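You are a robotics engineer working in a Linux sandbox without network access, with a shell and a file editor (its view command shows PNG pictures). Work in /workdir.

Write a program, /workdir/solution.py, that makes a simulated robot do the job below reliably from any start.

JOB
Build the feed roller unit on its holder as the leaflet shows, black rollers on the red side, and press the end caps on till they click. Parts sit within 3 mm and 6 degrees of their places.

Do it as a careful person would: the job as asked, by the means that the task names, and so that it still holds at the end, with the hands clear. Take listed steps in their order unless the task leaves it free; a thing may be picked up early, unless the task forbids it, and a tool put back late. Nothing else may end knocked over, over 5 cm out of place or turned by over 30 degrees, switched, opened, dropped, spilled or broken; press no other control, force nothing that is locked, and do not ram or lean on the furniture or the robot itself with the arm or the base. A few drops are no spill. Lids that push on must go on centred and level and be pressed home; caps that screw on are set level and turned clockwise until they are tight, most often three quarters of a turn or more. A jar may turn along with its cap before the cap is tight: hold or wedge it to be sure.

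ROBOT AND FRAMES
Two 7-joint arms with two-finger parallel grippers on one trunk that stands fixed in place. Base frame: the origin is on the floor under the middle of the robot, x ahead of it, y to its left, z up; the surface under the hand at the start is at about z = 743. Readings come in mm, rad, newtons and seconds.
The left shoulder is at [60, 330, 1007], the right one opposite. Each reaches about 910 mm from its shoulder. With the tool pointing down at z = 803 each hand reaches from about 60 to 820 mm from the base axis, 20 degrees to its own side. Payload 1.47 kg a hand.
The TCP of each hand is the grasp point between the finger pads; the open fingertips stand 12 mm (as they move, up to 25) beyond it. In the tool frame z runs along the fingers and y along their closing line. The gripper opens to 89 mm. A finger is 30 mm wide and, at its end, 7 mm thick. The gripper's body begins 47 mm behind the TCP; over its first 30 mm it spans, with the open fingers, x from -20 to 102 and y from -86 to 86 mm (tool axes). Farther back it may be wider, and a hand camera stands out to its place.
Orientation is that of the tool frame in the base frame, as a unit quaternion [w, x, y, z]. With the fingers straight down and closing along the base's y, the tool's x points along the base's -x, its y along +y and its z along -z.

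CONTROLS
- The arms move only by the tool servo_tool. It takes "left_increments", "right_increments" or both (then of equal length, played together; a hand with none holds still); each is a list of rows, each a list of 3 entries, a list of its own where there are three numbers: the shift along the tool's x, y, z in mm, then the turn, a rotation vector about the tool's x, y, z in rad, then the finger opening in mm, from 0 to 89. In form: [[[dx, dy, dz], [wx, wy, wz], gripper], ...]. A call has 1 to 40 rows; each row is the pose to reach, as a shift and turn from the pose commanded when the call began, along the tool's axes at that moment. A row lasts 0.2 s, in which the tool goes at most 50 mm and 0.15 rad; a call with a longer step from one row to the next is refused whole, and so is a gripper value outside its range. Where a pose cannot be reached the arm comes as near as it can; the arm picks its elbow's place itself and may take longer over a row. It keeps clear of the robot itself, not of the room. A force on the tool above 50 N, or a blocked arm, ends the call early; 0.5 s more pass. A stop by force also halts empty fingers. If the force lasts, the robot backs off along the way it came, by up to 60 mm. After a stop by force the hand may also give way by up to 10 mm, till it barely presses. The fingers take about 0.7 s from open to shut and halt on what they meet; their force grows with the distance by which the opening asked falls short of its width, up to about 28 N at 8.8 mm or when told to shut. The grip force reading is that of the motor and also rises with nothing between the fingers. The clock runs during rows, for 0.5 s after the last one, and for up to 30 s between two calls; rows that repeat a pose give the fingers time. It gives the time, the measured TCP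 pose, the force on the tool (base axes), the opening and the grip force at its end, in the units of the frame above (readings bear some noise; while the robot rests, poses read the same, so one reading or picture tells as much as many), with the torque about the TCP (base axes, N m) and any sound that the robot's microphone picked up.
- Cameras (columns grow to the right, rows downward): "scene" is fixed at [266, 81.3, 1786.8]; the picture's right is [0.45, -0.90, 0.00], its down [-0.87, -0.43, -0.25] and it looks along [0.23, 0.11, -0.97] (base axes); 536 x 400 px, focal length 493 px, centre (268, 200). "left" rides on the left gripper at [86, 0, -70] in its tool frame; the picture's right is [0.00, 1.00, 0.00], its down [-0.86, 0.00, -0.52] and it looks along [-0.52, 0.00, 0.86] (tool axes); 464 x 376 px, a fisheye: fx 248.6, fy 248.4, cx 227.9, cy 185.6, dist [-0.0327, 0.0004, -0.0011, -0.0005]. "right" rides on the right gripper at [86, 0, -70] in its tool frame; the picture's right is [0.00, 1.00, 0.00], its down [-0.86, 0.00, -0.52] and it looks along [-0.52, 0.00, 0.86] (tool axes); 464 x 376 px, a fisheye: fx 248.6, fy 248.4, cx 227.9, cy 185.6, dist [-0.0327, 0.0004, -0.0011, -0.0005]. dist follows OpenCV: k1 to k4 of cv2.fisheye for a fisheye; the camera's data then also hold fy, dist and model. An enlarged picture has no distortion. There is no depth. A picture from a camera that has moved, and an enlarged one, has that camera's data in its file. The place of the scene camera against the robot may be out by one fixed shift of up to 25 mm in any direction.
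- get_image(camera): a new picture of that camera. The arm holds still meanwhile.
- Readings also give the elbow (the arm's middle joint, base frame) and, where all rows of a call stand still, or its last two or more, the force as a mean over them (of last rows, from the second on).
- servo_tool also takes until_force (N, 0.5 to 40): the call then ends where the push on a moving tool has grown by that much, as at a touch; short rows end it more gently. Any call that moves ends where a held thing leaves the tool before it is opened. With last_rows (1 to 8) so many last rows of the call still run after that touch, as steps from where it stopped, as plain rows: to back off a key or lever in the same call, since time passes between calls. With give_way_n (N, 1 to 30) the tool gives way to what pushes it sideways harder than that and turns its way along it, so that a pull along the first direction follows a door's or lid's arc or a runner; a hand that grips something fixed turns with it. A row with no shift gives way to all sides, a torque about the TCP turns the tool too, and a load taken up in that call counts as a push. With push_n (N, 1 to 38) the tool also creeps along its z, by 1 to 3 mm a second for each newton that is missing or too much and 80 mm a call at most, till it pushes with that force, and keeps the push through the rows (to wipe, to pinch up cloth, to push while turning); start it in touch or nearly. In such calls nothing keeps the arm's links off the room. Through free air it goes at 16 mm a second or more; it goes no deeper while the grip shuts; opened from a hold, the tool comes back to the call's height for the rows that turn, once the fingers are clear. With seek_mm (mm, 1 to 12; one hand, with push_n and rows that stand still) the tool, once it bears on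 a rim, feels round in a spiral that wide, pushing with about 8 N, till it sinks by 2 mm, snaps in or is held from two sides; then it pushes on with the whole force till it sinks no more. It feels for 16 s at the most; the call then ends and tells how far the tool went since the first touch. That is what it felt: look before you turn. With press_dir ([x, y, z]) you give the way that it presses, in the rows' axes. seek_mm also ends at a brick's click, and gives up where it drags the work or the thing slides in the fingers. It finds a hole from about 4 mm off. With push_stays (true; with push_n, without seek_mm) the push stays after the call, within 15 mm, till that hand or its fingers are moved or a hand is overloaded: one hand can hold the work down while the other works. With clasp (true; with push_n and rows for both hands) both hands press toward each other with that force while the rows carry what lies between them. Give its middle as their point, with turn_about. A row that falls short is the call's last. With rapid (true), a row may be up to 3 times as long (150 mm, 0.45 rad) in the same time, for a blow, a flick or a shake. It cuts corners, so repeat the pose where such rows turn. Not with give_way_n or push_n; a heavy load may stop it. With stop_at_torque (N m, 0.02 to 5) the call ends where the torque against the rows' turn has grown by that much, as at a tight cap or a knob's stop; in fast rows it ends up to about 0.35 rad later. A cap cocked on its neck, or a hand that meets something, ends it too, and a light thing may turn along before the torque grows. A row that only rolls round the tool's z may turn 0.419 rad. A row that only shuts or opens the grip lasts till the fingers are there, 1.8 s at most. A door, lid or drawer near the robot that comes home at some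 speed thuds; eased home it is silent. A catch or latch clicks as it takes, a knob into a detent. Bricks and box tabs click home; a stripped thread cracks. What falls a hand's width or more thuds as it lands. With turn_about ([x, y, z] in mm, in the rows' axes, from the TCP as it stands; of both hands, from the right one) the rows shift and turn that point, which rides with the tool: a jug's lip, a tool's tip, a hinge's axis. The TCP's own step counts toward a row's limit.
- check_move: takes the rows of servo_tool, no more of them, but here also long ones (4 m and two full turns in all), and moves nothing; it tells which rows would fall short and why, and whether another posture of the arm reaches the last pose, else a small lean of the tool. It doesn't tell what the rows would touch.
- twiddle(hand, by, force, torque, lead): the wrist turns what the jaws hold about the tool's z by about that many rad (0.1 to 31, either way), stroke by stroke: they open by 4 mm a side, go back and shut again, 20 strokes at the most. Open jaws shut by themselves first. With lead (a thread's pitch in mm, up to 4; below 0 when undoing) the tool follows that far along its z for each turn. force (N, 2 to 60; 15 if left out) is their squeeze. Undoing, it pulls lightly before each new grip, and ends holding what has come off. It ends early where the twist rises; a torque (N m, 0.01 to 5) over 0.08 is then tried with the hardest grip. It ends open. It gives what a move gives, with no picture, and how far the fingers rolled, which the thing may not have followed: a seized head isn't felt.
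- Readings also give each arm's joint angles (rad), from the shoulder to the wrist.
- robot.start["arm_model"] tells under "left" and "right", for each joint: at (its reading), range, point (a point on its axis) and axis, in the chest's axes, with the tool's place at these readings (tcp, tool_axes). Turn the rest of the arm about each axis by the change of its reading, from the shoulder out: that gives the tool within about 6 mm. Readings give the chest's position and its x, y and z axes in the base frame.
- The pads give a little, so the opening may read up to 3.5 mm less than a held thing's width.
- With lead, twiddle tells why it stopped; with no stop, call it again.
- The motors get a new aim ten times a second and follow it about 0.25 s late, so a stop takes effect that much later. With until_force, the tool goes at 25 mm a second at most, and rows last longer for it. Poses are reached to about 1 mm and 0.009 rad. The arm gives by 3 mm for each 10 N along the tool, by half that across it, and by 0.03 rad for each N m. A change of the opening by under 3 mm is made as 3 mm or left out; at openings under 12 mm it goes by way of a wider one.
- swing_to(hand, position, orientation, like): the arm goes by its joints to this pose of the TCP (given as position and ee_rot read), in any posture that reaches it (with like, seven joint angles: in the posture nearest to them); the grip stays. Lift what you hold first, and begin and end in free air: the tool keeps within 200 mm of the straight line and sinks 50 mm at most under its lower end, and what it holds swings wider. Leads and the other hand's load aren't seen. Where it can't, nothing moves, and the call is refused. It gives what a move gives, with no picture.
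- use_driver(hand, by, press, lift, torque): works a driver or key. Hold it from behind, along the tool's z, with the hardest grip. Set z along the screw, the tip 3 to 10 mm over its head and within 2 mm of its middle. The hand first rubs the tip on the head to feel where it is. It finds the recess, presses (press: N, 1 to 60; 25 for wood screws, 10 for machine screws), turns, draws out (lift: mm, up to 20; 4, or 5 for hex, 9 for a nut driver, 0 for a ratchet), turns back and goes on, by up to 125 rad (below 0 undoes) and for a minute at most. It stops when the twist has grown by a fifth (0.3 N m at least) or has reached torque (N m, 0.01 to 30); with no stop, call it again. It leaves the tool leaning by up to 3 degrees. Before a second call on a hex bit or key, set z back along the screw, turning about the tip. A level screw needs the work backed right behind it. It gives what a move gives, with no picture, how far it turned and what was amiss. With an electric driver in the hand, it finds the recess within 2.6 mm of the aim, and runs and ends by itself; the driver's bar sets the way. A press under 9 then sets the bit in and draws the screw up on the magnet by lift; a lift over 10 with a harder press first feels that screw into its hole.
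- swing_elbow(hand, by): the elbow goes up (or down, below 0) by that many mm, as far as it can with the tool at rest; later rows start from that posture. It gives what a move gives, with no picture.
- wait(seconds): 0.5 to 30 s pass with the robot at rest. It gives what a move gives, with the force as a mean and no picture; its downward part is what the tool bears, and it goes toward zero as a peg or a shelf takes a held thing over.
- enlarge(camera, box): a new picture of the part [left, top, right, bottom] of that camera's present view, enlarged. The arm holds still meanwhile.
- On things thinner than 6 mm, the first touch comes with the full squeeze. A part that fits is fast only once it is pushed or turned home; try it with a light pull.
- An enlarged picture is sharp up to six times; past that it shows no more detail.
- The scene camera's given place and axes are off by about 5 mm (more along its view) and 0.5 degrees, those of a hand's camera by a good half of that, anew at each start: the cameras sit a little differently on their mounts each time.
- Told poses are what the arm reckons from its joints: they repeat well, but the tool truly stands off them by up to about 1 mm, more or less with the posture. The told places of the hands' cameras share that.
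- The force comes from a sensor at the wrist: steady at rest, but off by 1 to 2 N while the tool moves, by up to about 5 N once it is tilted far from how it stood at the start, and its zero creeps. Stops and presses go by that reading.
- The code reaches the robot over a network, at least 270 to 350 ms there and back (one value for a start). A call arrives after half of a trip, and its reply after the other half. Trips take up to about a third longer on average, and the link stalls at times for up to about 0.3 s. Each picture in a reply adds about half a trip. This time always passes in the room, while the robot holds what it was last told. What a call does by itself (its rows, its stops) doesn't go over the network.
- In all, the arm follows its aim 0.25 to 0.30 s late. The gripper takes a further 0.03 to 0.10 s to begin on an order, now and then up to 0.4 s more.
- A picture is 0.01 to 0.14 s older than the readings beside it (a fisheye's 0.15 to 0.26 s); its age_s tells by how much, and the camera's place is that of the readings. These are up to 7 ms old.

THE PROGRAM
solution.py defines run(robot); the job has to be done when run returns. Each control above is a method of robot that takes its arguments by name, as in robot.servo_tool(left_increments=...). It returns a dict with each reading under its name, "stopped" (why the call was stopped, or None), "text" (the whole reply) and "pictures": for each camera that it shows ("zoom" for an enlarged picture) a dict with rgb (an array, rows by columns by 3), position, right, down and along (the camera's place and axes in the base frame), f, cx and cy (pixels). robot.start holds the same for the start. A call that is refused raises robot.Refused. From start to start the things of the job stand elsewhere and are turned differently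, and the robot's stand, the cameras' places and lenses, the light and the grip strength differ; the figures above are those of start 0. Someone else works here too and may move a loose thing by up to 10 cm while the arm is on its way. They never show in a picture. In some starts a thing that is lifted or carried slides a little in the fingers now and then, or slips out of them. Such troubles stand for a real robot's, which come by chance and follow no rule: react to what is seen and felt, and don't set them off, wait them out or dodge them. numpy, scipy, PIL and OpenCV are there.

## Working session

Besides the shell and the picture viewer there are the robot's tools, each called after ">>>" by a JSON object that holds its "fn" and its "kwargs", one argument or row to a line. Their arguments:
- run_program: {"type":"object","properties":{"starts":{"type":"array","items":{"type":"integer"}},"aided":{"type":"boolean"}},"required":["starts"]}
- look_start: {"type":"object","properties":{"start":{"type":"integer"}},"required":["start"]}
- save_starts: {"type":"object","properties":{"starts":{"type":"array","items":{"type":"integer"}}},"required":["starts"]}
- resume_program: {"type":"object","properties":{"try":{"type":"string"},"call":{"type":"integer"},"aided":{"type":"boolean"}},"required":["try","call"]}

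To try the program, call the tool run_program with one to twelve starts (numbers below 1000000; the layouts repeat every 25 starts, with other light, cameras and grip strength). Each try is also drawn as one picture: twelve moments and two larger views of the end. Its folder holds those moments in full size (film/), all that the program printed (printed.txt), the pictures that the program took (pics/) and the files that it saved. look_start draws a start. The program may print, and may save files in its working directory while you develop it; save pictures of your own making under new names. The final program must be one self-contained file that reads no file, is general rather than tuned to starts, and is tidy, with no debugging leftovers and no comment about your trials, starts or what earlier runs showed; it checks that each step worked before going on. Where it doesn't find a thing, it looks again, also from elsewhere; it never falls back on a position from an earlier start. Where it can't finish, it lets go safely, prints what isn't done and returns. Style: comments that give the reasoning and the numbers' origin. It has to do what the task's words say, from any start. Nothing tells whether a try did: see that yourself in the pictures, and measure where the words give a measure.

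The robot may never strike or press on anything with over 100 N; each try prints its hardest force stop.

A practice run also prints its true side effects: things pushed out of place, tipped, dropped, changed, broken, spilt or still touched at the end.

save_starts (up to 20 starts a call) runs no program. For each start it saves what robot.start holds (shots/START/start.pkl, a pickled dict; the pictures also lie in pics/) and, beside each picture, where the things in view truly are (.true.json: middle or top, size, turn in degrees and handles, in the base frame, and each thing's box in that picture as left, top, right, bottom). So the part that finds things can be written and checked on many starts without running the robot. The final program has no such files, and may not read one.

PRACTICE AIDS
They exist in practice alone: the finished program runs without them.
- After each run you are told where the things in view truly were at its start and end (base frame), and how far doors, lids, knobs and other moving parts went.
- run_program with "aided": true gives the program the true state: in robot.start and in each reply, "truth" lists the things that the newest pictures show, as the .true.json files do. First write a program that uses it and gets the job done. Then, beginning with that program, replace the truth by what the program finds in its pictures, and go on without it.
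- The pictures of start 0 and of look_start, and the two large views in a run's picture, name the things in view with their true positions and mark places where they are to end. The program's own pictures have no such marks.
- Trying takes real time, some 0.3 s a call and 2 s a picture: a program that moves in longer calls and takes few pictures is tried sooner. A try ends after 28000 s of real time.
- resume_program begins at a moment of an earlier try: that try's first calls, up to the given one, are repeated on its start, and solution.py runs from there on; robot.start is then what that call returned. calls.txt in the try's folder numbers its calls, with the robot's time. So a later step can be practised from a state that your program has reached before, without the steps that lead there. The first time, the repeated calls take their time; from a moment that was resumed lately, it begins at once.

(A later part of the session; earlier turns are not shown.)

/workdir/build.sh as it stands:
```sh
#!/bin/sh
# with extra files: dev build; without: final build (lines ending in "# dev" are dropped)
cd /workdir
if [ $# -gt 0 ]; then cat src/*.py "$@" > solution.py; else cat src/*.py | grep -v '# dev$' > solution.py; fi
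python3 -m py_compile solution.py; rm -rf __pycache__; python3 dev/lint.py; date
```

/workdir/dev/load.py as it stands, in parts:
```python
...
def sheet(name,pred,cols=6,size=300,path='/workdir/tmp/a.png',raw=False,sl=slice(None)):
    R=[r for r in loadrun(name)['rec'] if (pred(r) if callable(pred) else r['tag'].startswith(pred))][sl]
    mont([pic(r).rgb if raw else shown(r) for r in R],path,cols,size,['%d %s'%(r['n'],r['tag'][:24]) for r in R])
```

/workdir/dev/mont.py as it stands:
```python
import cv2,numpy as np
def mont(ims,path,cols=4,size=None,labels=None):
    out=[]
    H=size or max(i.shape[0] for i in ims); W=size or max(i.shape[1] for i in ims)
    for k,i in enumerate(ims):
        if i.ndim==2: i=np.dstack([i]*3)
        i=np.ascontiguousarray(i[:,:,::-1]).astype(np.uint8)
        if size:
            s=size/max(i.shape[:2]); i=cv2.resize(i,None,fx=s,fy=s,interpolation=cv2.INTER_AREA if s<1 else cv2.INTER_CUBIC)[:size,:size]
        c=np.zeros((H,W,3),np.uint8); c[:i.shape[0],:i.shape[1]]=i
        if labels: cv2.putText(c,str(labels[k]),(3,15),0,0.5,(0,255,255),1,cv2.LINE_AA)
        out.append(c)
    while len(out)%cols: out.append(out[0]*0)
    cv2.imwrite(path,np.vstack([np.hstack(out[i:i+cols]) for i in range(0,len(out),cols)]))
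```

```bash
cd /workdir && ls runs/016_start11 runs/016_start16; cat dev/rec.py; sed -n 1,80p dev/load.py
```

```text
runs/016_start11:
calls.txt
film
film.png
log.pkl
log.txt
pics
printed.txt
solution.py
text.txt

runs/016_start16:
calls.txt
film
film.png
log.pkl
log.txt
pics
printed.txt
solution.py
text.txt

# ---- dev only: record all pictures and calls
import pickle, time, builtins, traceback
np.set_printoptions(precision=2,suppress=True,linewidth=200,legacy='1.25')
REC=[]; TAG=['']; JOB=[]
_call=Cell.call
def _rec_call(self,control,**a):
    r=_call(self,control,**a)
    for c,p in r.get('pictures',{}).items():
        h=a.get('camera')
        REC.append(dict(tag=TAG[0],n=len(self.replies),hand=h,pic={k:v for k,v in p.items() if k!='rgb'},name=c,read={k:v for k,v in self.readings.items() if k.startswith(h)},truth=r.get('truth'),show=[]))
    if control not in('enlarge','get_image'):
        TAG[0]=''
        h=a.get('hand') or ('left' if 'left_increments' in a else 'right')
        g=lambda k:np.array(r.get(h+'_'+k,0))
        print('    .',len(self.replies),control[:5],h[0],len(a.get(h+'_increments',[])),{k:v for k,v in a.items() if 'incr' not in k and control=='servo_tool'},g('position'),'F',g('force'),'w',g('width'),g('gripper_force'),'q',g('joint angles'),(r['stopped'] or '')[:90],*re.findall('heard.*',r['text']))
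        builtins.print(len(self.replies),r['text'],file=_TXT,flush=True)
    return r
Cell.call=_rec_call
def SHOW(shape,pose,picture):
    o=shape(pose.local(picture.eye.p))
    if len(o):
        px,n=picture.draw(o,pose); REC[-1]['show'].append((px,picture.pair(px,n,1.2)[1],pose.p,pose.R))
_LOG=open('log.txt','w'); _TXT=open('text.txt','w')
def print(*a,**k):
    builtins.print(*a,file=_LOG,flush=True)
    if str(a[0]).startswith(('Stopped','The feed')): builtins.print(a[0][:130])
_run=run
def run(robot):
    try: _run(robot)
    except Exception: print(traceback.format_exc()); builtins.print(traceback.format_exc()[-600:])
    finally:
        pickle.dump(dict(rec=REC,arms={a.side:(a.mount.p,a.mount.R,a.holder.p,a.holder.R) for a in JOB[0].arms if a.holder}),open('log.pkl','wb'))
import os; os.environ["OPENBLAS_NUM_THREADS"]="1"
import glob,sys,pickle,json
sys.path.insert(0,'/workdir/dev')
from mont import mont
for _f in sorted(glob.glob('/workdir/src/*.py')): exec(compile(open(_f).read(),_f,'exec'))
np.set_printoptions(precision=2,suppress=True,linewidth=170)
def overlay(pic,items,edges=False,k=1):
    im=cv2.resize(pic.rgb,None,fx=k,fy=k,interpolation=cv2.INTER_CUBIC)
    if edges:
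        for x,y in (pic.edges[0]+.5)*k-.5: im[int(np.clip(round(y),0,im.shape[0]-1)),int(np.clip(round(x),0,im.shape[1]-1))]=(0,255,255)
    for shape,pose in items:
        o=shape(pose.local(pic.eye.p)); px,n=pic.draw(o,pose); _,g=pic.pair(px,n,1.2)
        for (x,y),gg in zip((px+.5)*k-.5,g): cv2.circle(im,(int(round(x)),int(round(y))),1,(0,255,0) if gg else (255,0,255),-1)
    return im
def loadrun(name):
    d=f'/workdir/runs/{name}'
    L=pickle.load(open(d+'/log.pkl','rb'))
    files=sorted([f for f in glob.glob(d+'/pics/*.png') if '/000_' not in f],key=lambda f:int(f.split('/')[-1].split('_')[0]))
    assert len(files)>=len(L['rec']),(len(files),len(L['rec']))
    for r,f in zip(L['rec'],files[len(files)-len(L['rec']):]): r['file']=f; r['arms']=L['arms']
    return L
def pic(r):
    a=r['arms'].get(r['hand'])
    return Picture(dict(r['pic'],rgb=cv2.imread(r['file'])[:,:,::-1].copy()),Pose(a[0],a[1]) if a else None)
def holder_of(r):
    a=r['arms'][r['hand']]; return Pose(a[2],a[3])
def toolpose(r):
    h=r['hand']; return Pose(r['read'][h+'_position'],Rotation.from_quat(np.roll(r['read'][h+'_ee_rot'],-1)).as_matrix())
def shown(r,k=1):
    im=cv2.imread(r['file'])[:,:,::-1].copy()
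    for px,g,*_ in r.get('show',[]):
        for (x,y),gg in zip(px,g): cv2.circle(im,(int(round(x)),int(round(y))),2,(0,255,0) if gg else (255,0,255),-1)
    return im
def sheet(name,pred,cols=6,size=300,path='/workdir/tmp/a.png',raw=False,sl=slice(None)):
    R=[r for r in loadrun(name)['rec'] if (pred(r) if callable(pred) else r['tag'].startswith(pred))][sl]
    mont([pic(r).rgb if raw else shown(r) for r in R],path,cols,size,['%d %s'%(r['n'],r['tag'][:24]) for r in R])
```

```bash
cd /workdir && awk 'NR>=465' runs/016_start11/log.txt | grep -v "^STRAY" | cut -c1-190 | grep -v "w 88.9" | head -90; tail -12 runs/016_start11/printed.txt | cut -c1-900
```

```text
  seated [ 0.36  0.   -0.2 ] 0.56
SEAT step 9: pillar on the red side right [ 651.63 -324.01  848.26    6.55    0.  ] [673.52 -91.81 865.61   1.31   0.  ] 0 2.8 t 926.0
    . 484 servo r 13 {} [ 651.7 -324.   936.8] F [-0.3 -0.4  0. ] w 34.1 0.1 q [-0.36  0.47  0.47  1.55 -0.22  1.17 -0.12] 
  look [ 646.09 -325.65  757.3 ] [ 0.26 -0.06  0.  ] 0.72
    . 486 servo r 4 {} [ 651.4 -324.2  895.7] F [-0.5 -0.5 -0.2] w 34.1 0.1 q [-0.35  0.51  0.45  1.61 -0.24  1.07 -0.1 ] 
  look [ 646.05 -325.48  757.3 ] [-0.05  0.16  0.  ] 0.58
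    . 488 servo r 1 {} [ 652.1 -324.4  891.2] F [-0.6 -0.5 -0.2] w 34.1 0.0 q [-0.35  0.52  0.45  1.62 -0.25  1.06 -0.1 ] 
    . 489 servo r 12 {'until_force': 5.0} [ 652.3 -323.4  848.1] F [-0.4 -0.6  0.1] w 34.1 0.0 q [-0.34  0.57  0.42  1.66 -0.27  0.97 -0.08] 
    . 490 servo r 2 {} [ 652.2 -323.3  848.2] F [-0.4 -0.7  0.1] w 12.0 28.0 q [-0.34  0.57  0.42  1.66 -0.27  0.97 -0.08] 
    . 491 servo r 5 {} [ 652.2 -323.   878.1] F [-0.5 -0.7 -0.4] w 12.0 27.9 q [-0.34  0.53  0.43  1.63 -0.25  1.03 -0.1 ] 
    . 492 servo r 20 {} [ 673.   -91.7 1010.3] F [-0.7 -0.6 -0.3] w 12.0 27.8 q [ 0.11  0.83  0.61  0.8  -0.44  1.62 -0.78] 
    . 493 servo r 2 {} [673.7 -91.9 965. ] F [-0.6 -0.5  0. ] w 23.7 0.1 q [ 0.04  0.8   0.62  1.   -0.43  1.46 -0.76]  heard: thud
DROP pillar [ 54.42   0.28 128.74]
    . 494 servo r 2 {} [673.7 -91.8 965.1] F [-0.9 -0.5  0. ] w 0.0 22.6 q [ 0.04  0.79  0.62  1.01 -0.43  1.46 -0.76] 
Trying again, since the right hand was stopped on its way (drop).
    . 495 servo r 2 {} [673.7 -91.8 965.1] F [-0.8 -0.5  0. ] w 34.1 0.0 q [ 0.04  0.79  0.62  1.01 -0.43  1.46 -0.76] 
LOST pillar [671.94 -97.58 128.84]
RACK 0.96
ROD shaft [-2.5   5.21  0.  ] 0.16
ROD shaft [-6.45  7.45  0.  ] 0.09
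RACK 1.0
ROD pillar [0.41 0.01 0.  ] 0.79
ROD pillar [8.67 5.79 0.  ] 0.1
SEAT step 9: pillar on the red side right [702.94  29.81 849.33   6.81   0.24] [672.67 -95.01 866.67   1.31   0.24] 0 4.7 t 1134.9
    . 643 servo r 20 {} [704.5  30.1 939.1] F [-0.4 -0.5 -0.3] w 34.1 0.0 q [ 0.17  0.94  0.71  0.94 -0.61  1.18  0.22] 
  look [700.6   28.86 757.3 ] [-0.03  0.39  0.  ] 0.82
    . 645 servo r 4 {} [703.   30.6 896.2] F [-0.4 -0.7 -0.2] w 34.1 0.0 q [ 0.15  0.96  0.69  1.03 -0.63  1.08  0.25] 
  look [700.51  28.77 757.3 ] [-0.08 -0.08  0.  ] 0.74
    . 647 servo r 1 {} [702.7  29.7 892.7] F [-0.4 -0.6 -0.3] w 34.1 0.1 q [ 0.14  0.97  0.69  1.04 -0.62  1.07  0.24] 
    . 648 servo r 12 {'until_force': 5.0} [703.   30.4 849.3] F [-0.4 -0.4 -0.2] w 34.1 0.1 q [ 0.15  1.    0.65  1.1  -0.65  0.98  0.27] 
    . 649 servo r 2 {} [702.9  30.4 849.4] F [-0.3 -0.5  0.2] w 11.7 27.6 q [ 0.15  1.    0.65  1.1  -0.65  0.98  0.27] 
    . 650 servo r 5 {} [702.6  30.5 879.8] F [-0.1 -0.5 -0.3] w 11.7 28.0 q [ 0.14  0.97  0.67  1.07 -0.62  1.03  0.25] 
    . 651 servo r 19 {} [673.6 -95.2 967.1] F [-0.4 -0.3  1.9] w 11.7 28.0 q [-0.35  0.8   1.02  1.3  -0.51  1.21 -0.7 ] 
  held [-0.1   0.73  0.15] -0.1 0.83
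  holder [-0.35 -0.2   0.14] 0.62
    . 654 servo r 6 {} [672.  -86.6 888.5] F [1.9 9.3 8.6] w 11.7 27.8 q [-0.35  0.86  0.97  1.45 -0.56  1.01 -0.69] 
    . 655 servo r 2 {} [672.1 -88.6 879. ] F [ 3.8 17.5  8.1] w 11.7 28.0 q [-0.36  0.88  0.98  1.45 -0.58  1.   -0.68] 
    . 656 servo r 6 {} [669.3 -96.7 895.2] F [-3.7  6.9 -3.9] w 12.0 29.0 q [-0.37  0.85  0.99  1.43 -0.55  1.06 -0.69] 
Trying again, since the pillar does not go on.
    . 657 servo r 19 {} [ 471.1 -187.6  876.7] F [-0.5 -0.5 -0.6] w 11.7 28.1 q [-0.93 -0.39  1.3   2.5   0.64  0.58 -0.38] 
    . 658 servo r 2 {} [ 467.2 -181.2  872. ] F [-0.2 -0.7 -0.6] w 11.7 27.3 q [-0.92 -0.38  1.31  2.52  0.65  0.57 -0.37] 
  held [-25.84   0.45   0.04] 16.9 0.69
    . 660 servo r 4 {} [ 464.  -183.2  850.1] F [-0.2 -0.6 -0.3] w 11.7 27.8 q [-0.59 -0.11  1.18  2.71  1.01 -0.08 -0.69] 
    . 661 servo r 6 {'until_force': 5.0} [ 465.  -183.3  840.4] F [-0.4 -0.7 -0.3] w 11.7 27.8 q [-0.71 -0.04  1.27  2.73  0.87 -0.15 -0.59] 
    . 662 servo r 2 {} [ 465.  -183.2  840.4] F [-0.3 -0.5  0. ] w 33.5 0.0 q [-0.71 -0.04  1.27  2.73  0.87 -0.15 -0.59] 
    . 663 servo r 4 {} [ 464.9 -183.1  888.6] F [-0.2 -0.8 -0.2] w 33.5 0.0 q [-0.57 -0.38  1.1   2.69  1.07  0.2  -0.69] 
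UNWIND right [-1.28 -0.09  0.63  1.95  0.05  1.27 -0.07]
RACK 0.99
ROD pillar [5.53 6.99 0.  ] 0.14
ROD shaft [-2.98 -2.58  0.  ] 0.12
RACK 1.0
ROD shaft [-5.79  4.3   0.  ] 0.12
ROD pillar [8.41 6.09 0.  ] 0.1
RACK 0.98
ROD shaft [-1.86  3.02  0.  ] 0.12
ROD shaft [-6.15  3.78  0.  ] 0.1
RACK 1.0
ROD shaft [-4.8   4.22  0.  ] 0.08
ROD pillar [9.17 6.1  0.  ] 0.1
SEAT step 9: pillar on the red side left [ 446.05 -187.99  775.6     0.28    0.58] [672.01 -73.85 857.03   1.57  -0.99] 0 12.7 t 1575.8
    . 963 servo l 19 {} [ 447.  -188.8  853.1] F [-0.1 -1.4  1.3] w 34.1 0.0 q [ 0.85  0.68  0.32  1.52 -0.92  1.06  1.89] 
    . 964 servo l 4 {} [ 446.  -187.6  812.2] F [ 0.  -1.4  1.4] w 34.1 0.0 q [ 0.84  0.74  0.33  1.54 -0.98  1.01  1.96] 
    . 965 servo l 1 {} [ 445.7 -188.   807.8] F [ 0.  -1.4  1.4] w 34.1 0.0 q [ 0.85  0.75  0.32  1.54 -0.99  1.    1.97] 
    . 966 servo l 10 {'until_force': 5.0} [ 446.7 -188.3  775.9] F [ 0.  -1.4  1.3] w 34.1 0.1 q [ 0.86  0.82  0.3   1.52 -1.01  0.97  2.  ] 
    . 967 servo l 2 {} [ 446.6 -188.2  776. ] F [-0.1 -1.4  1.3] w 12.0 27.6 q [ 0.86  0.82  0.3   1.52 -1.01  0.97  2.  ] 
    . 968 servo l 6 {} [ 446.4 -188.1  856.1] F [ 0.  -1.5  0.9] w 12.0 28.2 q [ 0.84  0.67  0.34  1.53 -0.92  1.06  1.89] 
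    . 969 servo l 34 {} [671.9 -74.1 955.5] F [-0.2 -0.7 -0.9] w 12.0 27.2 q [-0.19  0.93  0.9   1.37  0.38  0.72  1.65] 
  held [-0.63 -1.05  0.02] -0.2 0.82
  holder [ 0.19 -0.77 -0.54] 0.55
    . 972 servo l 6 {} [671.6 -73.  871.7] F [-0.2 -0.1 -0.5] w 12.0 28.2 q [-0.19  1.07  0.9   1.4   0.35  0.62  1.55] 
    . 973 servo l 2 {} [670.7 -74.  868.4] F [-0.1 -0.2 -0.6] w 12.0 27.3 q [-0.19  1.08  0.9   1.41  0.35  0.61  1.54] 
    . 974 servo l 7 {'until_force': 5.0} [671.7 -74.3 865.2] F [ 0.  -0.8 -0.1] w 12.0 27.5 q [-0.19  1.09  0.9   1.4   0.36  0.61  1.52] stopped in row 7 (left hand): the force on the tool 
    . 975 servo l 1 {} [671.8 -73.9 868. ] F [ 0.1 -0.6 -1.1] w 12.0 27.7 q [-0.19  1.07  0.9   1.4   0.35  0.62  1.54] 
    . 976 servo l 1 {} [670.2 -72.2 867.9] F [ 0.  -0.9 -1.1] w 12.0 27.9 q [-0.2   1.07  0.9   1.41  0.36  0.61  1.53] 
    . 977 servo l 6 {'until_force': 5.0} [671.8 -72.  865.3] F [ 0.1 -0.6 -0.1] w 12.0 28.0 q [-0.19  1.08  0.9   1.4   0.36  0.62  1.53] stopped in row 6 (left hand): the force on the tool 
    . 978 servo l 1 {} [671.7 -72.5 868. ] F [ 0.  -0.7 -1.2] w 12.0 28.3 q [-0.19  1.07  0.9   1.4   0.36  0.62  1.53] 
    . 979 servo l 1 {} [670.8 -74.3 867.9] F [ 0.1 -0.6 -1.1] w 12.0 27.5 q [-0.19  1.07  0.9   1.41  0.36  0.6   1.54] 
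    . 980 servo l 6 {'until_force': 5.0} [670.8 -75.6 864.8] F [ 0.2 -1.  -0.5] w 12.0 28.3 q [-0.18  1.08  0.89  1.4   0.36  0.61  1.53] stopped in row 6 (left hand): the force on the tool 
    . 981 servo l 1 {} [670.6 -75.8 868. ] F [-0.1 -0.7 -1. ] w 12.0 27.7 q [-0.18  1.07  0.89  1.4   0.36  0.62  1.53] 
    . 982 servo l 1 {} [669.4 -73.8 867.5] F [ 0.  -0.8 -1. ] w 12.0 28.2 q [-0.19  1.07  0.9   1.41  0.36  0.61  1.53] 
    . 983 servo l 6 {'until_force': 5.0} [669.8 -73.5 864.7] F [-0.3 -0.9 -0.1] w 12.0 27.9 q [-0.19  1.07  0.89  1.41  0.37  0.61  1.52] stopped in row 6 (left hand): the force on the tool 
    . 984 servo l 1 {} [669.9 -73.2 867.5] F [ 0.  -0.8 -1.2] w 12.0 28.1 q [-0.19  1.07  0.89  1.41  0.37  0.61  1.52]  heard: thud
    . 985 servo l 1 {} [672.7 -74.  867.4] F [ 0.  -1.  -1.1] w 12.0 27.9 q [-0.18  1.07  0.89  1.4   0.37  0.61  1.53] 
    . 986 servo l 6 {'until_force': 5.0} [673.2 -73.9 864.6] F [ 0.  -0.6 -0.2] w 12.0 28.1 q [-0.18  1.08  0.89  1.38  0.37  0.62  1.52] stopped in row 6 (left hand): the force on the tool 
    . 987 servo l 1 {} [672.6 -74.  867.7] F [-0.1 -0.7 -1. ] w 12.0 27.7 q [-0.18  1.07  0.89  1.39  0.37  0.62  1.53] 
    . 988 servo l 1 {} [671.4 -69.6 867.6] F [-0.1 -0.9 -1. ] w 12.0 27.7 q [-0.19  1.07  0.89  1.41  0.37  0.62  1.52] 
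    . 989 servo l 6 {'until_force': 5.0} [671.2 -70.2 859.3] F [-0.2 -0.8 -0.9] w 12.0 27.8 q [-0.19  1.08  0.89  1.41  0.37  0.61  1.51] 
    . 990 servo l 6 {'until_force': 5.0} [670.9 -73.7 855.8] F [-0.1 -0.2  0.9] w 11.7 27.9 q [-0.18  1.09  0.88  1.4   0.37  0.6   1.51] 
  put left -0.6 planned 0
    . 991 servo l 2 {} [671.  -73.7 855.2] F [ 0.  -0.7 -0.7] w 19.5 0.0 q [-0.18  1.09  0.88  1.4   0.37  0.6   1.51] 
Stopped: no pillar is to be seen. Not done: step 9: pillar on the plain side; step 10: bearing plate; step 11: yellow gear on the 
```

View /workdir/runs/016_start11/film.png

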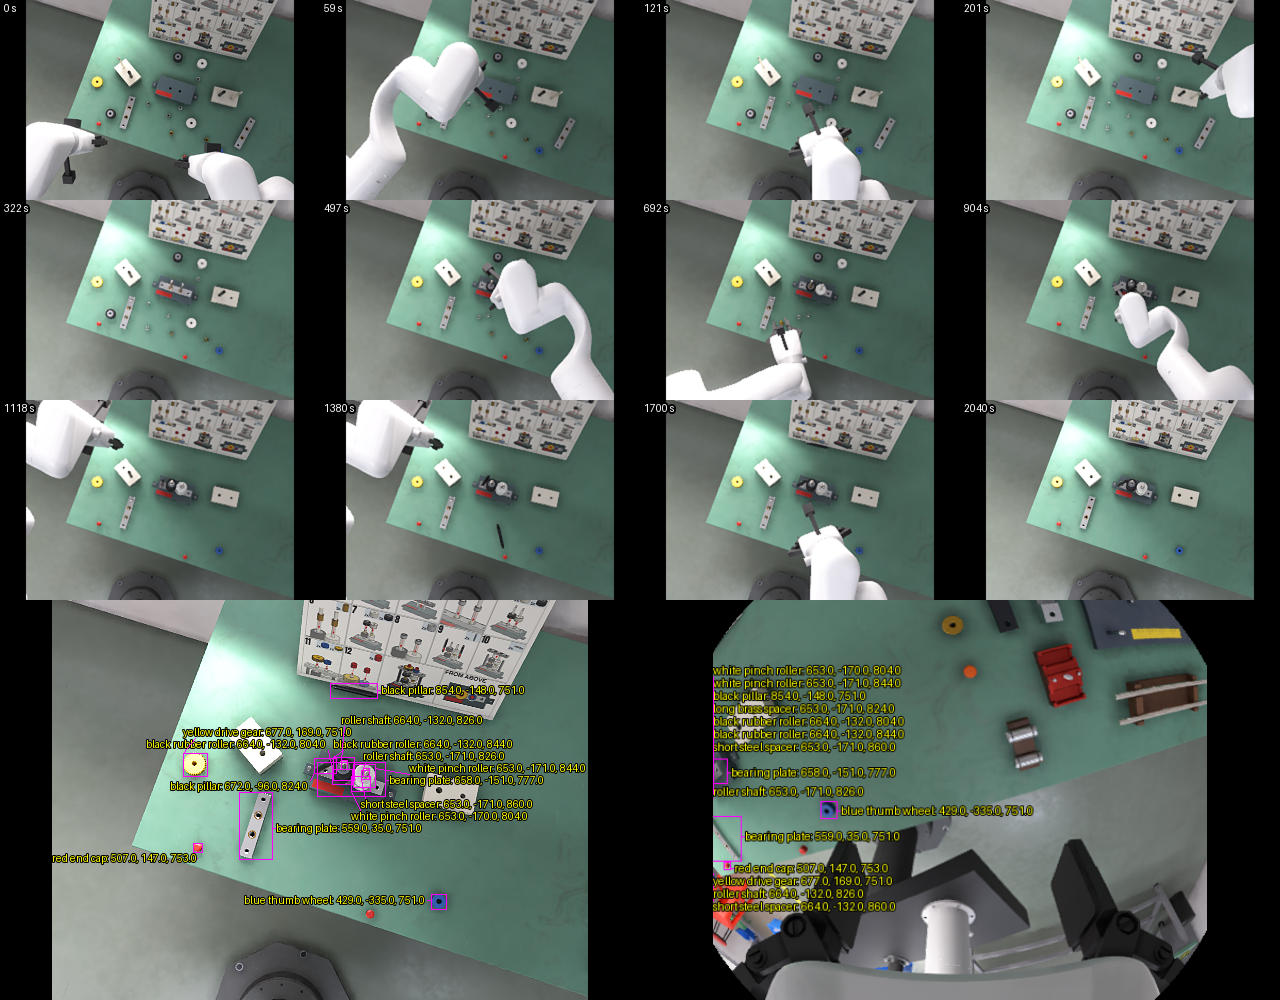

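```bash
cd /workdir && cat > tmp/q.py <<'E'
from load import *
sheet('016_start11',lambda r:r['tag'].startswith(('inspect 9','lost','held pillar')) or (r['tag']=='holder' and r['n']>490),cols=4,size=380)
E
PYTHONPATH=dev python3 tmp/q.py
```

```text
Traceback (most recent call last):
  File "/workdir/tmp/q.py", line 1, in <module>
    from load import *
  File "/workdir/dev/load.py", line 4, in <module>
    from mont import mont
  File "/workdir/dev/mont.py", line 1, in <module>
    import cv2,numpy as np
ModuleNotFoundError: No module named 'cv2'
```

View /workdir/tmp/a.png

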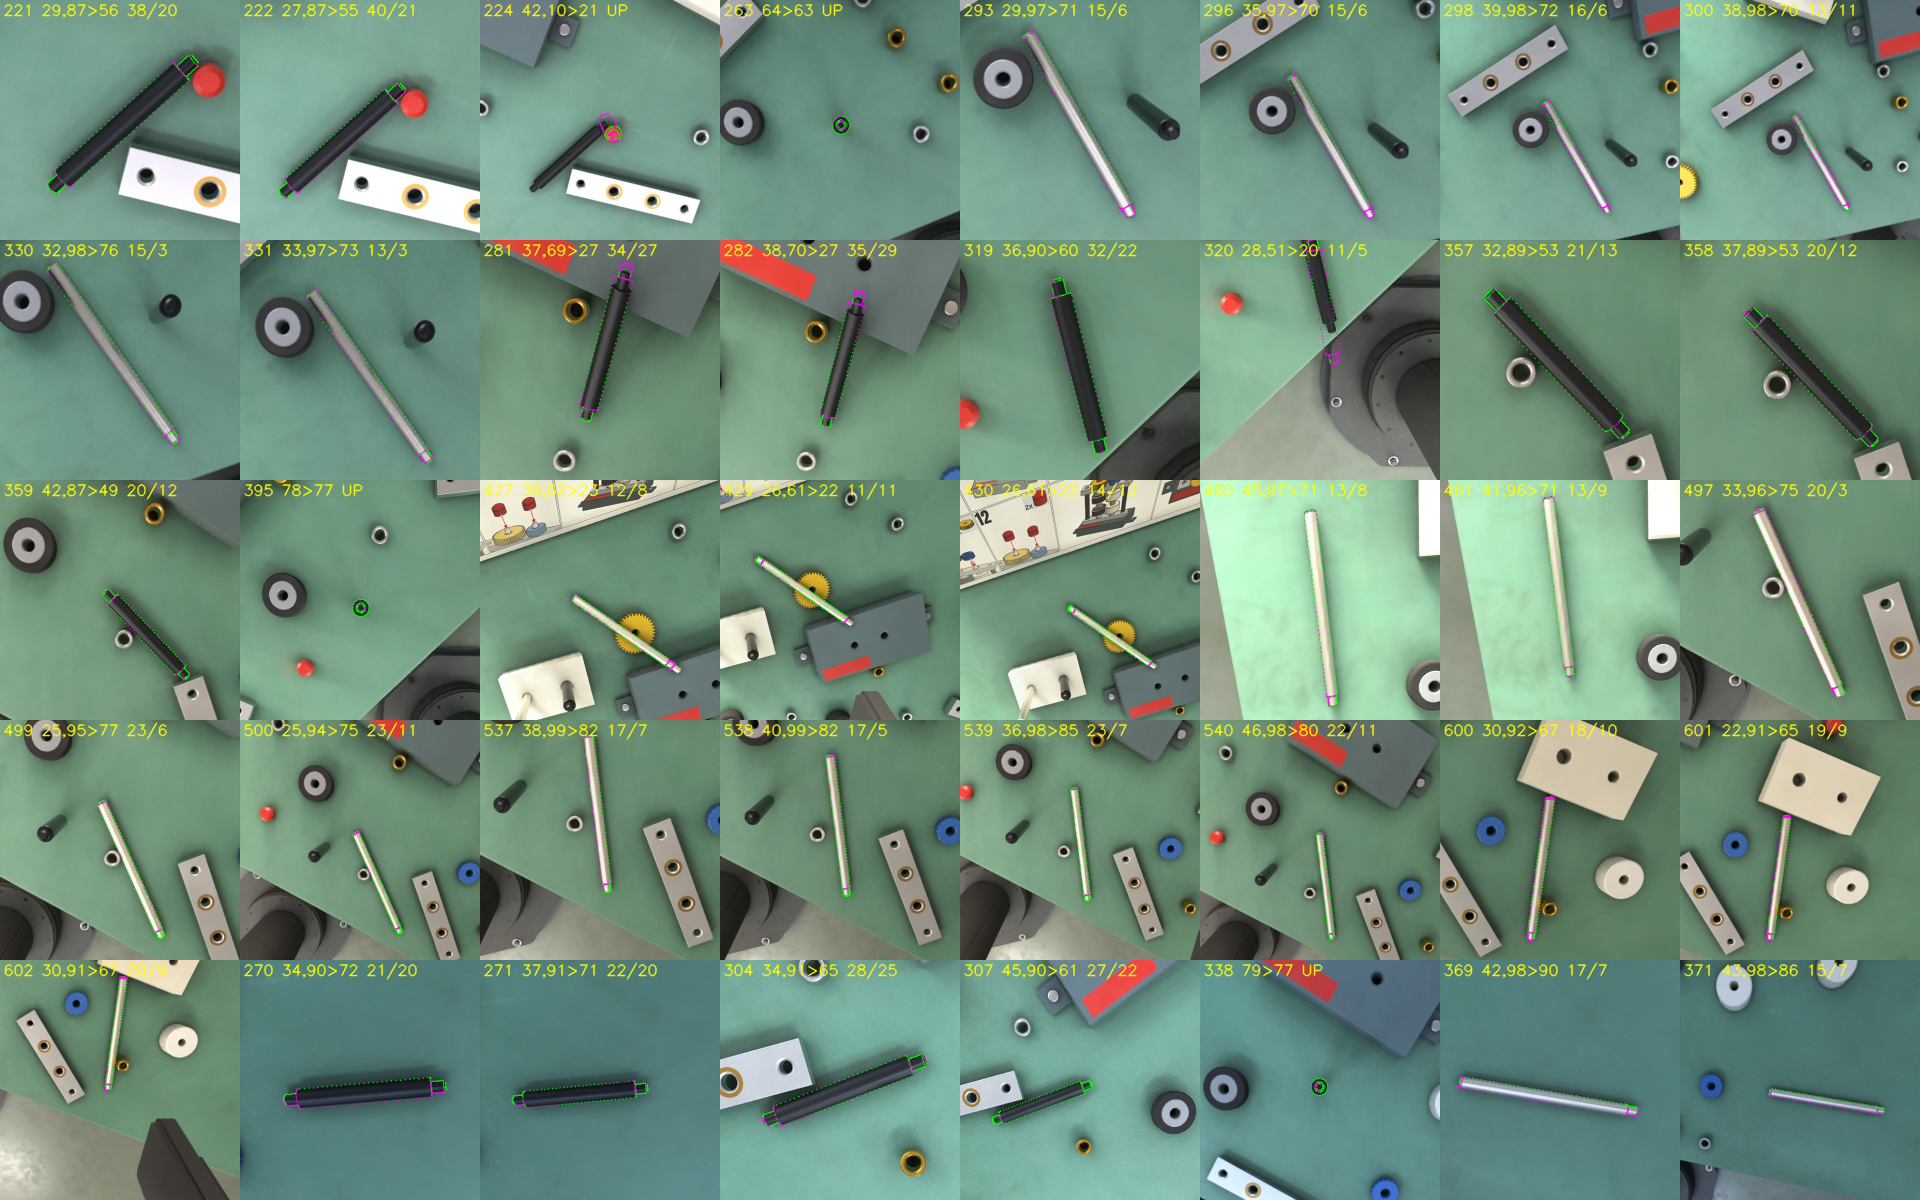

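```bash
cd /workdir && cp tmp/q.py dev/q.py && cd dev && python3 q.py
```

```text
(no output)
```

View /workdir/tmp/a.png

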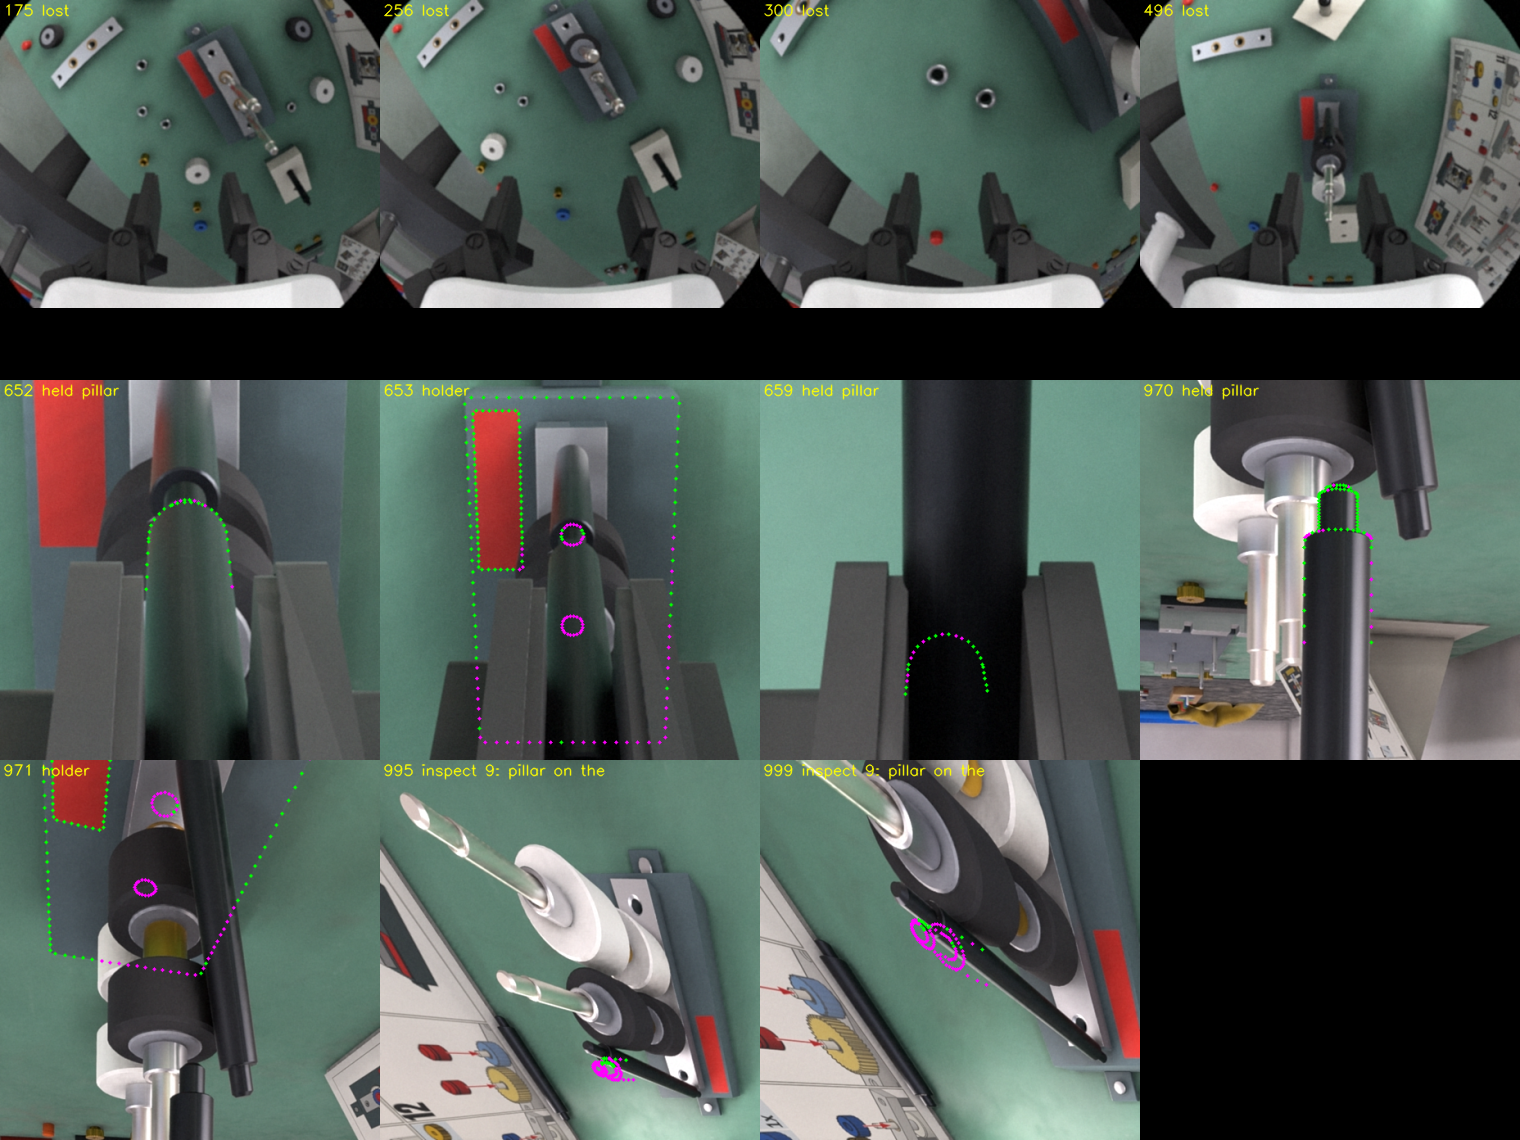

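```bash
cd /workdir && for r in 10 13; do grep -n -B9 "^Trying again" runs/016_start$r/log.txt | awk -v RS='--\n' '!/drop\)/' | cut -c1-230; done; grep -h "left the tool\|leaves the tool" runs/01[1346]*/log.txt | cut -c1-120
```

```text
325-    . 372 servo r 12 {} [457.1 -28.5 893.1] F [-0.7  0.2  0.4] w 37.2 0.1 q [ 0.46  0.18  0.2   2.05 -0.04  0.92 -0.28] 
326-  look [456.73 -27.54 733.67] [0.25 0.33 0.  ] 0.82
327-    . 374 servo r 5 {} [456.3 -27.  793.6] F [-0.9  0.   0.2] w 37.2 0.0 q [ 0.48  0.36  0.18  2.12 -0.1   0.67 -0.24] 
328-  look [456.71 -27.79 733.67] [-0.02 -0.24  0.  ] 0.78
329-    . 376 servo r 1 {} [457.6 -28.  788.5] F [-0.7 -0.1 -0.1] w 37.2 0.1 q [ 0.47  0.38  0.18  2.12 -0.11  0.66 -0.24] 
330-    . 377 servo r 8 {'until_force': 5.0} [456.2 -27.8 761.8] F [-1.2  0.3  0.2] w 37.2 0.0 q [ 0.48  0.43  0.17  2.14 -0.13  0.58 -0.22] 
331-    . 378 servo r 2 {} [456.1 -27.9 761.7] F [-1.  0.  0.] w 14.8 27.9 q [ 0.48  0.43  0.17  2.14 -0.13  0.58 -0.21] 
332-    . 379 servo r 2 {} [456.1 -27.8 773.1] F [-0.7  0.2 -0.2] w 14.8 28.4 q [ 0.48  0.4   0.17  2.13 -0.12  0.61 -0.22] 
333-    . 380 servo r 16 {} [535.1 -25.3 855.2] F [-1.1  0.1  0.7] w 0.0 21.0 q [ 0.44  0.43  0.14  1.81 -0.07  0.9  -0.18] stopped in row 8 (right hand): the held thing left the tool; the commanded pose is now the
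334:Trying again, since the right hand was stopped on its way (stopped in row 8 (right hand): the held thing left the tool; the commanded pose is now the measured one).

786-    . 821 servo r 21 {} [ 431.1 -601.  1012.9] F [-0.7  1.  -0.2] w 88.5 0.2 q [-0.54 -0.06 -0.09  1.98 -0.    1.22 -0.03] 
787-    . 822 servo l 22 {} [614.4 169.1 893.2] F [-0.1  0.3 -0.5] w 48.5 0.0 q [-0.08  0.47  0.43  1.68 -0.22  1.05 -0.93] 
788-  look [614.91 169.42 733.67] [-0.42  0.27  0.  ] 0.85
789-    . 824 servo l 5 {} [615.2 169.8 795.5] F [-0.1  0.1 -0.2] w 48.5 0.0 q [-0.05  0.6   0.38  1.77 -0.29  0.82 -0.89] 
790-  look [614.7  169.45 733.67] [-0.21  0.03  0.  ] 0.9
791-    . 826 servo l 1 {} [614.6 168.9 790.4] F [-0.1  0.2 -0.4] w 48.5 0.1 q [-0.05  0.61  0.38  1.77 -0.3   0.81 -0.89] 
792-    . 827 servo l 9 {'until_force': 5.0} [614.4 169.5 761.8] F [ 0.   0.2 -0.1] w 48.5 0.1 q [-0.03  0.67  0.36  1.77 -0.32  0.77 -0.87] 
793-    . 828 servo l 2 {} [614.4 169.5 761.9] F [-0.3  0.3 -0.4] w 26.0 28.0 q [-0.03  0.67  0.36  1.77 -0.32  0.76 -0.87] 
794-    . 829 servo l 2 {} [614.8 169.8 773.9] F [-0.1  0.2 -0.2] w 0.0 22.2 q [-0.04  0.65  0.36  1.77 -0.31  0.79 -0.87] stopped in row 2 (left hand): the held thing left the tool; the commanded pose is now the 
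795:Trying again, since the bearing plate slipped out of the fingers.

115-STRAY shaft [355.09 -99.41   0.  ] [0.01, 0.43]
116-RELAY shaft left [-74.05   0.    21.59] [683.59 249.43 767.88   0.47   0.  ] [491.67 -78.38 767.88  -1.61   0.  ] 7.2
117-    . 154 servo l 15 {} [683.  249.2 841.4] F [ 0.1 -0.5 -0.7] w 31.2 0.0 q [ 0.26  0.67 -0.18  1.47  0.13  1.01  0.52] 
118-    . 155 servo l 4 {} [684.  249.2 801.8] F [ 0.1 -0.3 -0.5] w 31.2 0.1 q [ 0.26  0.73 -0.17  1.49  0.14  0.93  0.51] 
119-    . 156 servo l 1 {} [683.4 250.2 797.3] F [ 0.4 -0.4 -0.6] w 31.2 0.0 q [ 0.26  0.73 -0.17  1.5   0.14  0.92  0.53] 
120-    . 157 servo l 9 {'until_force': 5.0} [683.  248.6 767.2] F [-0.4 -0.4 -0.1] w 31.2 0.0 q [ 0.25  0.78 -0.16  1.5   0.15  0.87  0.51] stopped in row 9 (left hand): the force on the tool changed by as much as was asked; the 
121-    . 158 servo l 2 {} [683.  248.7 767.6] F [-0.7  0.   0.2] w 8.8 27.7 q [ 0.25  0.78 -0.16  1.51  0.15  0.87  0.51] 
122-    . 159 servo l 6 {} [683.2 248.9 847.3] F [-0.1 -0.4 -1.2] w 8.8 27.7 q [ 0.26  0.66 -0.17  1.46  0.13  1.03  0.52] 
123-    . 160 servo l 27 {} [490.9 -78.6 803.4] F [ 0.1 -0.1 -0.5] w 0.0 21.4 q [ 0.53  0.62  0.27  1.69 -0.2   0.86 -0.72] stopped in row 27 (left hand): the held thing left the tool; the commanded pose is now the
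124:Trying again, since the left hand was stopped on its way (stopped in row 27 (left hand): the held thing left the tool; the commanded pose is now the measured one).

    . 314 servo l 13 {} [693.8 113.1 953.8] F [0.8 0.1 0.6] w 0.0 22.3 q [ 0.61  0.56 -0.26  1.41 -0.19  0.98  1.08] sto
step 6: long brass spacer on the plain side: the left hand was stopped on its way (stopped in row 8 (left hand): the hel
    . 155 servo l 20 {} [483.2 194.1 914.1] F [-0.1  0.3 -0.1] w 0.0 23.1 q [ 0.1  -0.02  0.21  2.22  0.    0.95  0.37] 
step 3: bearing plate: the left hand was stopped on its way (stopped in row 5 (left hand): the held thing left the tool;
    . 310 servo l 6 {} [450.5 114.9 834. ] F [-0.1  0.9 -0.2] w 0.0 22.6 q [-0.89 -0.99  1.89  2.75  0.33 -0.19  1.15] s
    . 199 servo l 17 {} [544.5  76.9 841.8] F [ 0.7  0.3 -1.1] w 0.0 22.6 q [ 0.2   0.33  0.38  2.1  -0.8   0.62  1.54] 
TROUBLE the left hand was stopped on its way (stopped in row 8 (left hand): the held thing left the tool; the commanded 
    . 270 servo r 20 {} [566.  -86.1 952. ] F [-0.2  0.6  0.4] w 0.0 22.3 q [-0.14  0.4   0.71  1.67 -0.28  1.18 -0.07] 
Trying again, since the right hand was stopped on its way (stopped in row 20 (right hand): the held thing left the tool;
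    . 159 servo r 18 {} [ 716.5 -181.9 1036.4] F [-0.4 -0.3 -0.6] w 0.0 22.7 q [ 0.44  0.71 -0.43  0.9   0.28  1.46 -0.0
Trying again, since the right hand was stopped on its way (stopped in row 5 (right hand): the held thing left the tool; 
    . 191 servo r 18 {} [ 494.  -117.8  863.5] F [0.6 0.  0. ] w 0.0 22.9 q [-0.04  0.2   0.51  2.14 -0.13  0.83 -0.21] 
Trying again, since the right hand was stopped on its way (stopped in row 7 (right hand): the held thing left the tool; 
    . 258 servo r 2 {} [ 499.5 -245.4  804.8] F [-0.6  0.1  0.1] w 0.0 20.4 q [ 0.09  0.2   0.1   2.32 -0.03  0.62 -1.43
    . 380 servo r 16 {} [535.1 -25.3 855.2] F [-1.1  0.1  0.7] w 0.0 21.0 q [ 0.44  0.43  0.14  1.81 -0.07  0.9  -0.18] 
Trying again, since the right hand was stopped on its way (stopped in row 8 (right hand): the held thing left the tool; 
    . 829 servo l 2 {} [614.8 169.8 773.9] F [-0.1  0.2 -0.2] w 0.0 22.2 q [-0.04  0.65  0.36  1.77 -0.31  0.79 -0.87] s
    . 160 servo l 27 {} [490.9 -78.6 803.4] F [ 0.1 -0.1 -0.5] w 0.0 21.4 q [ 0.53  0.62  0.27  1.69 -0.2   0.86 -0.72] 
Trying again, since the left hand was stopped on its way (stopped in row 27 (left hand): the held thing left the tool; t
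```

```bash
cd /workdir && cat dev/ed.py && ./build.sh && awk 'length>120{print FILENAME": "$0}' src/*.py | grep -v '# dev$'
```

```text
def sub(f,a,b):
    f='/workdir/src/'+f; s=open(f).read(); assert s.count(a)==1,(f,a,s.count(a)); open(f,'w').write(s.replace(a,b))
def between(f,a,b,new):
    """replace from a up to (not including) b"""
    f='/workdir/src/'+f; s=open(f).read(); assert s.count(a)==1,(f,a,s.count(a)); i=s.index(a); j=s.index(b,i+len(a)) if b else len(s); open(f,'w').write(s[:i]+new+s[j:])
long lines [754, 864, 895, 1384, 1437, 1439, 1441, 1446] lines 1869
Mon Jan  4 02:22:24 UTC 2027
src/e_find.py:     """Sorts the pixels by colour. Tint and brightness vary from camera to camera, so they are judged against the mat."""
src/e_find.py:                     if np.all(np.abs(thing.pose.local(above.mean(0))[:2]) < [thing.kind.length / 2, thing.kind.width / 2]):
src/e_find.py:     poses = [kind.resting(place.p - kind.width / 2 * UP, np.pi / 2, heading(place.R[:, 0]) + half) for half in (0, np.pi)]
src/g_look.py:                 stances = [self.view(arm, holder.p, height + lift, arm.outward(holder.p) + arm.sign * side, share * lean)
src/g_look.py:                 long_way = thing.pose.R @ [kind.length, 0, kind.height] if kind is PLATE else thing.pose.R[:, 2] * kind.height
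src/g_look.py:                 thing = self.examine(self.look_down(spot), kind, spot + np.outer([-0.5, 0.5], long_way * [1, 1, 0]), known)
src/g_look.py:                 scene.loose = [t for t in scene.loose if t in known or np.linalg.norm(t.middle - thing.middle) > kind.width]
src/g_look.py:         """Places for scans of the whole mat, which reaches 400 mm to each side of the holder and 260 before and behind."""
```

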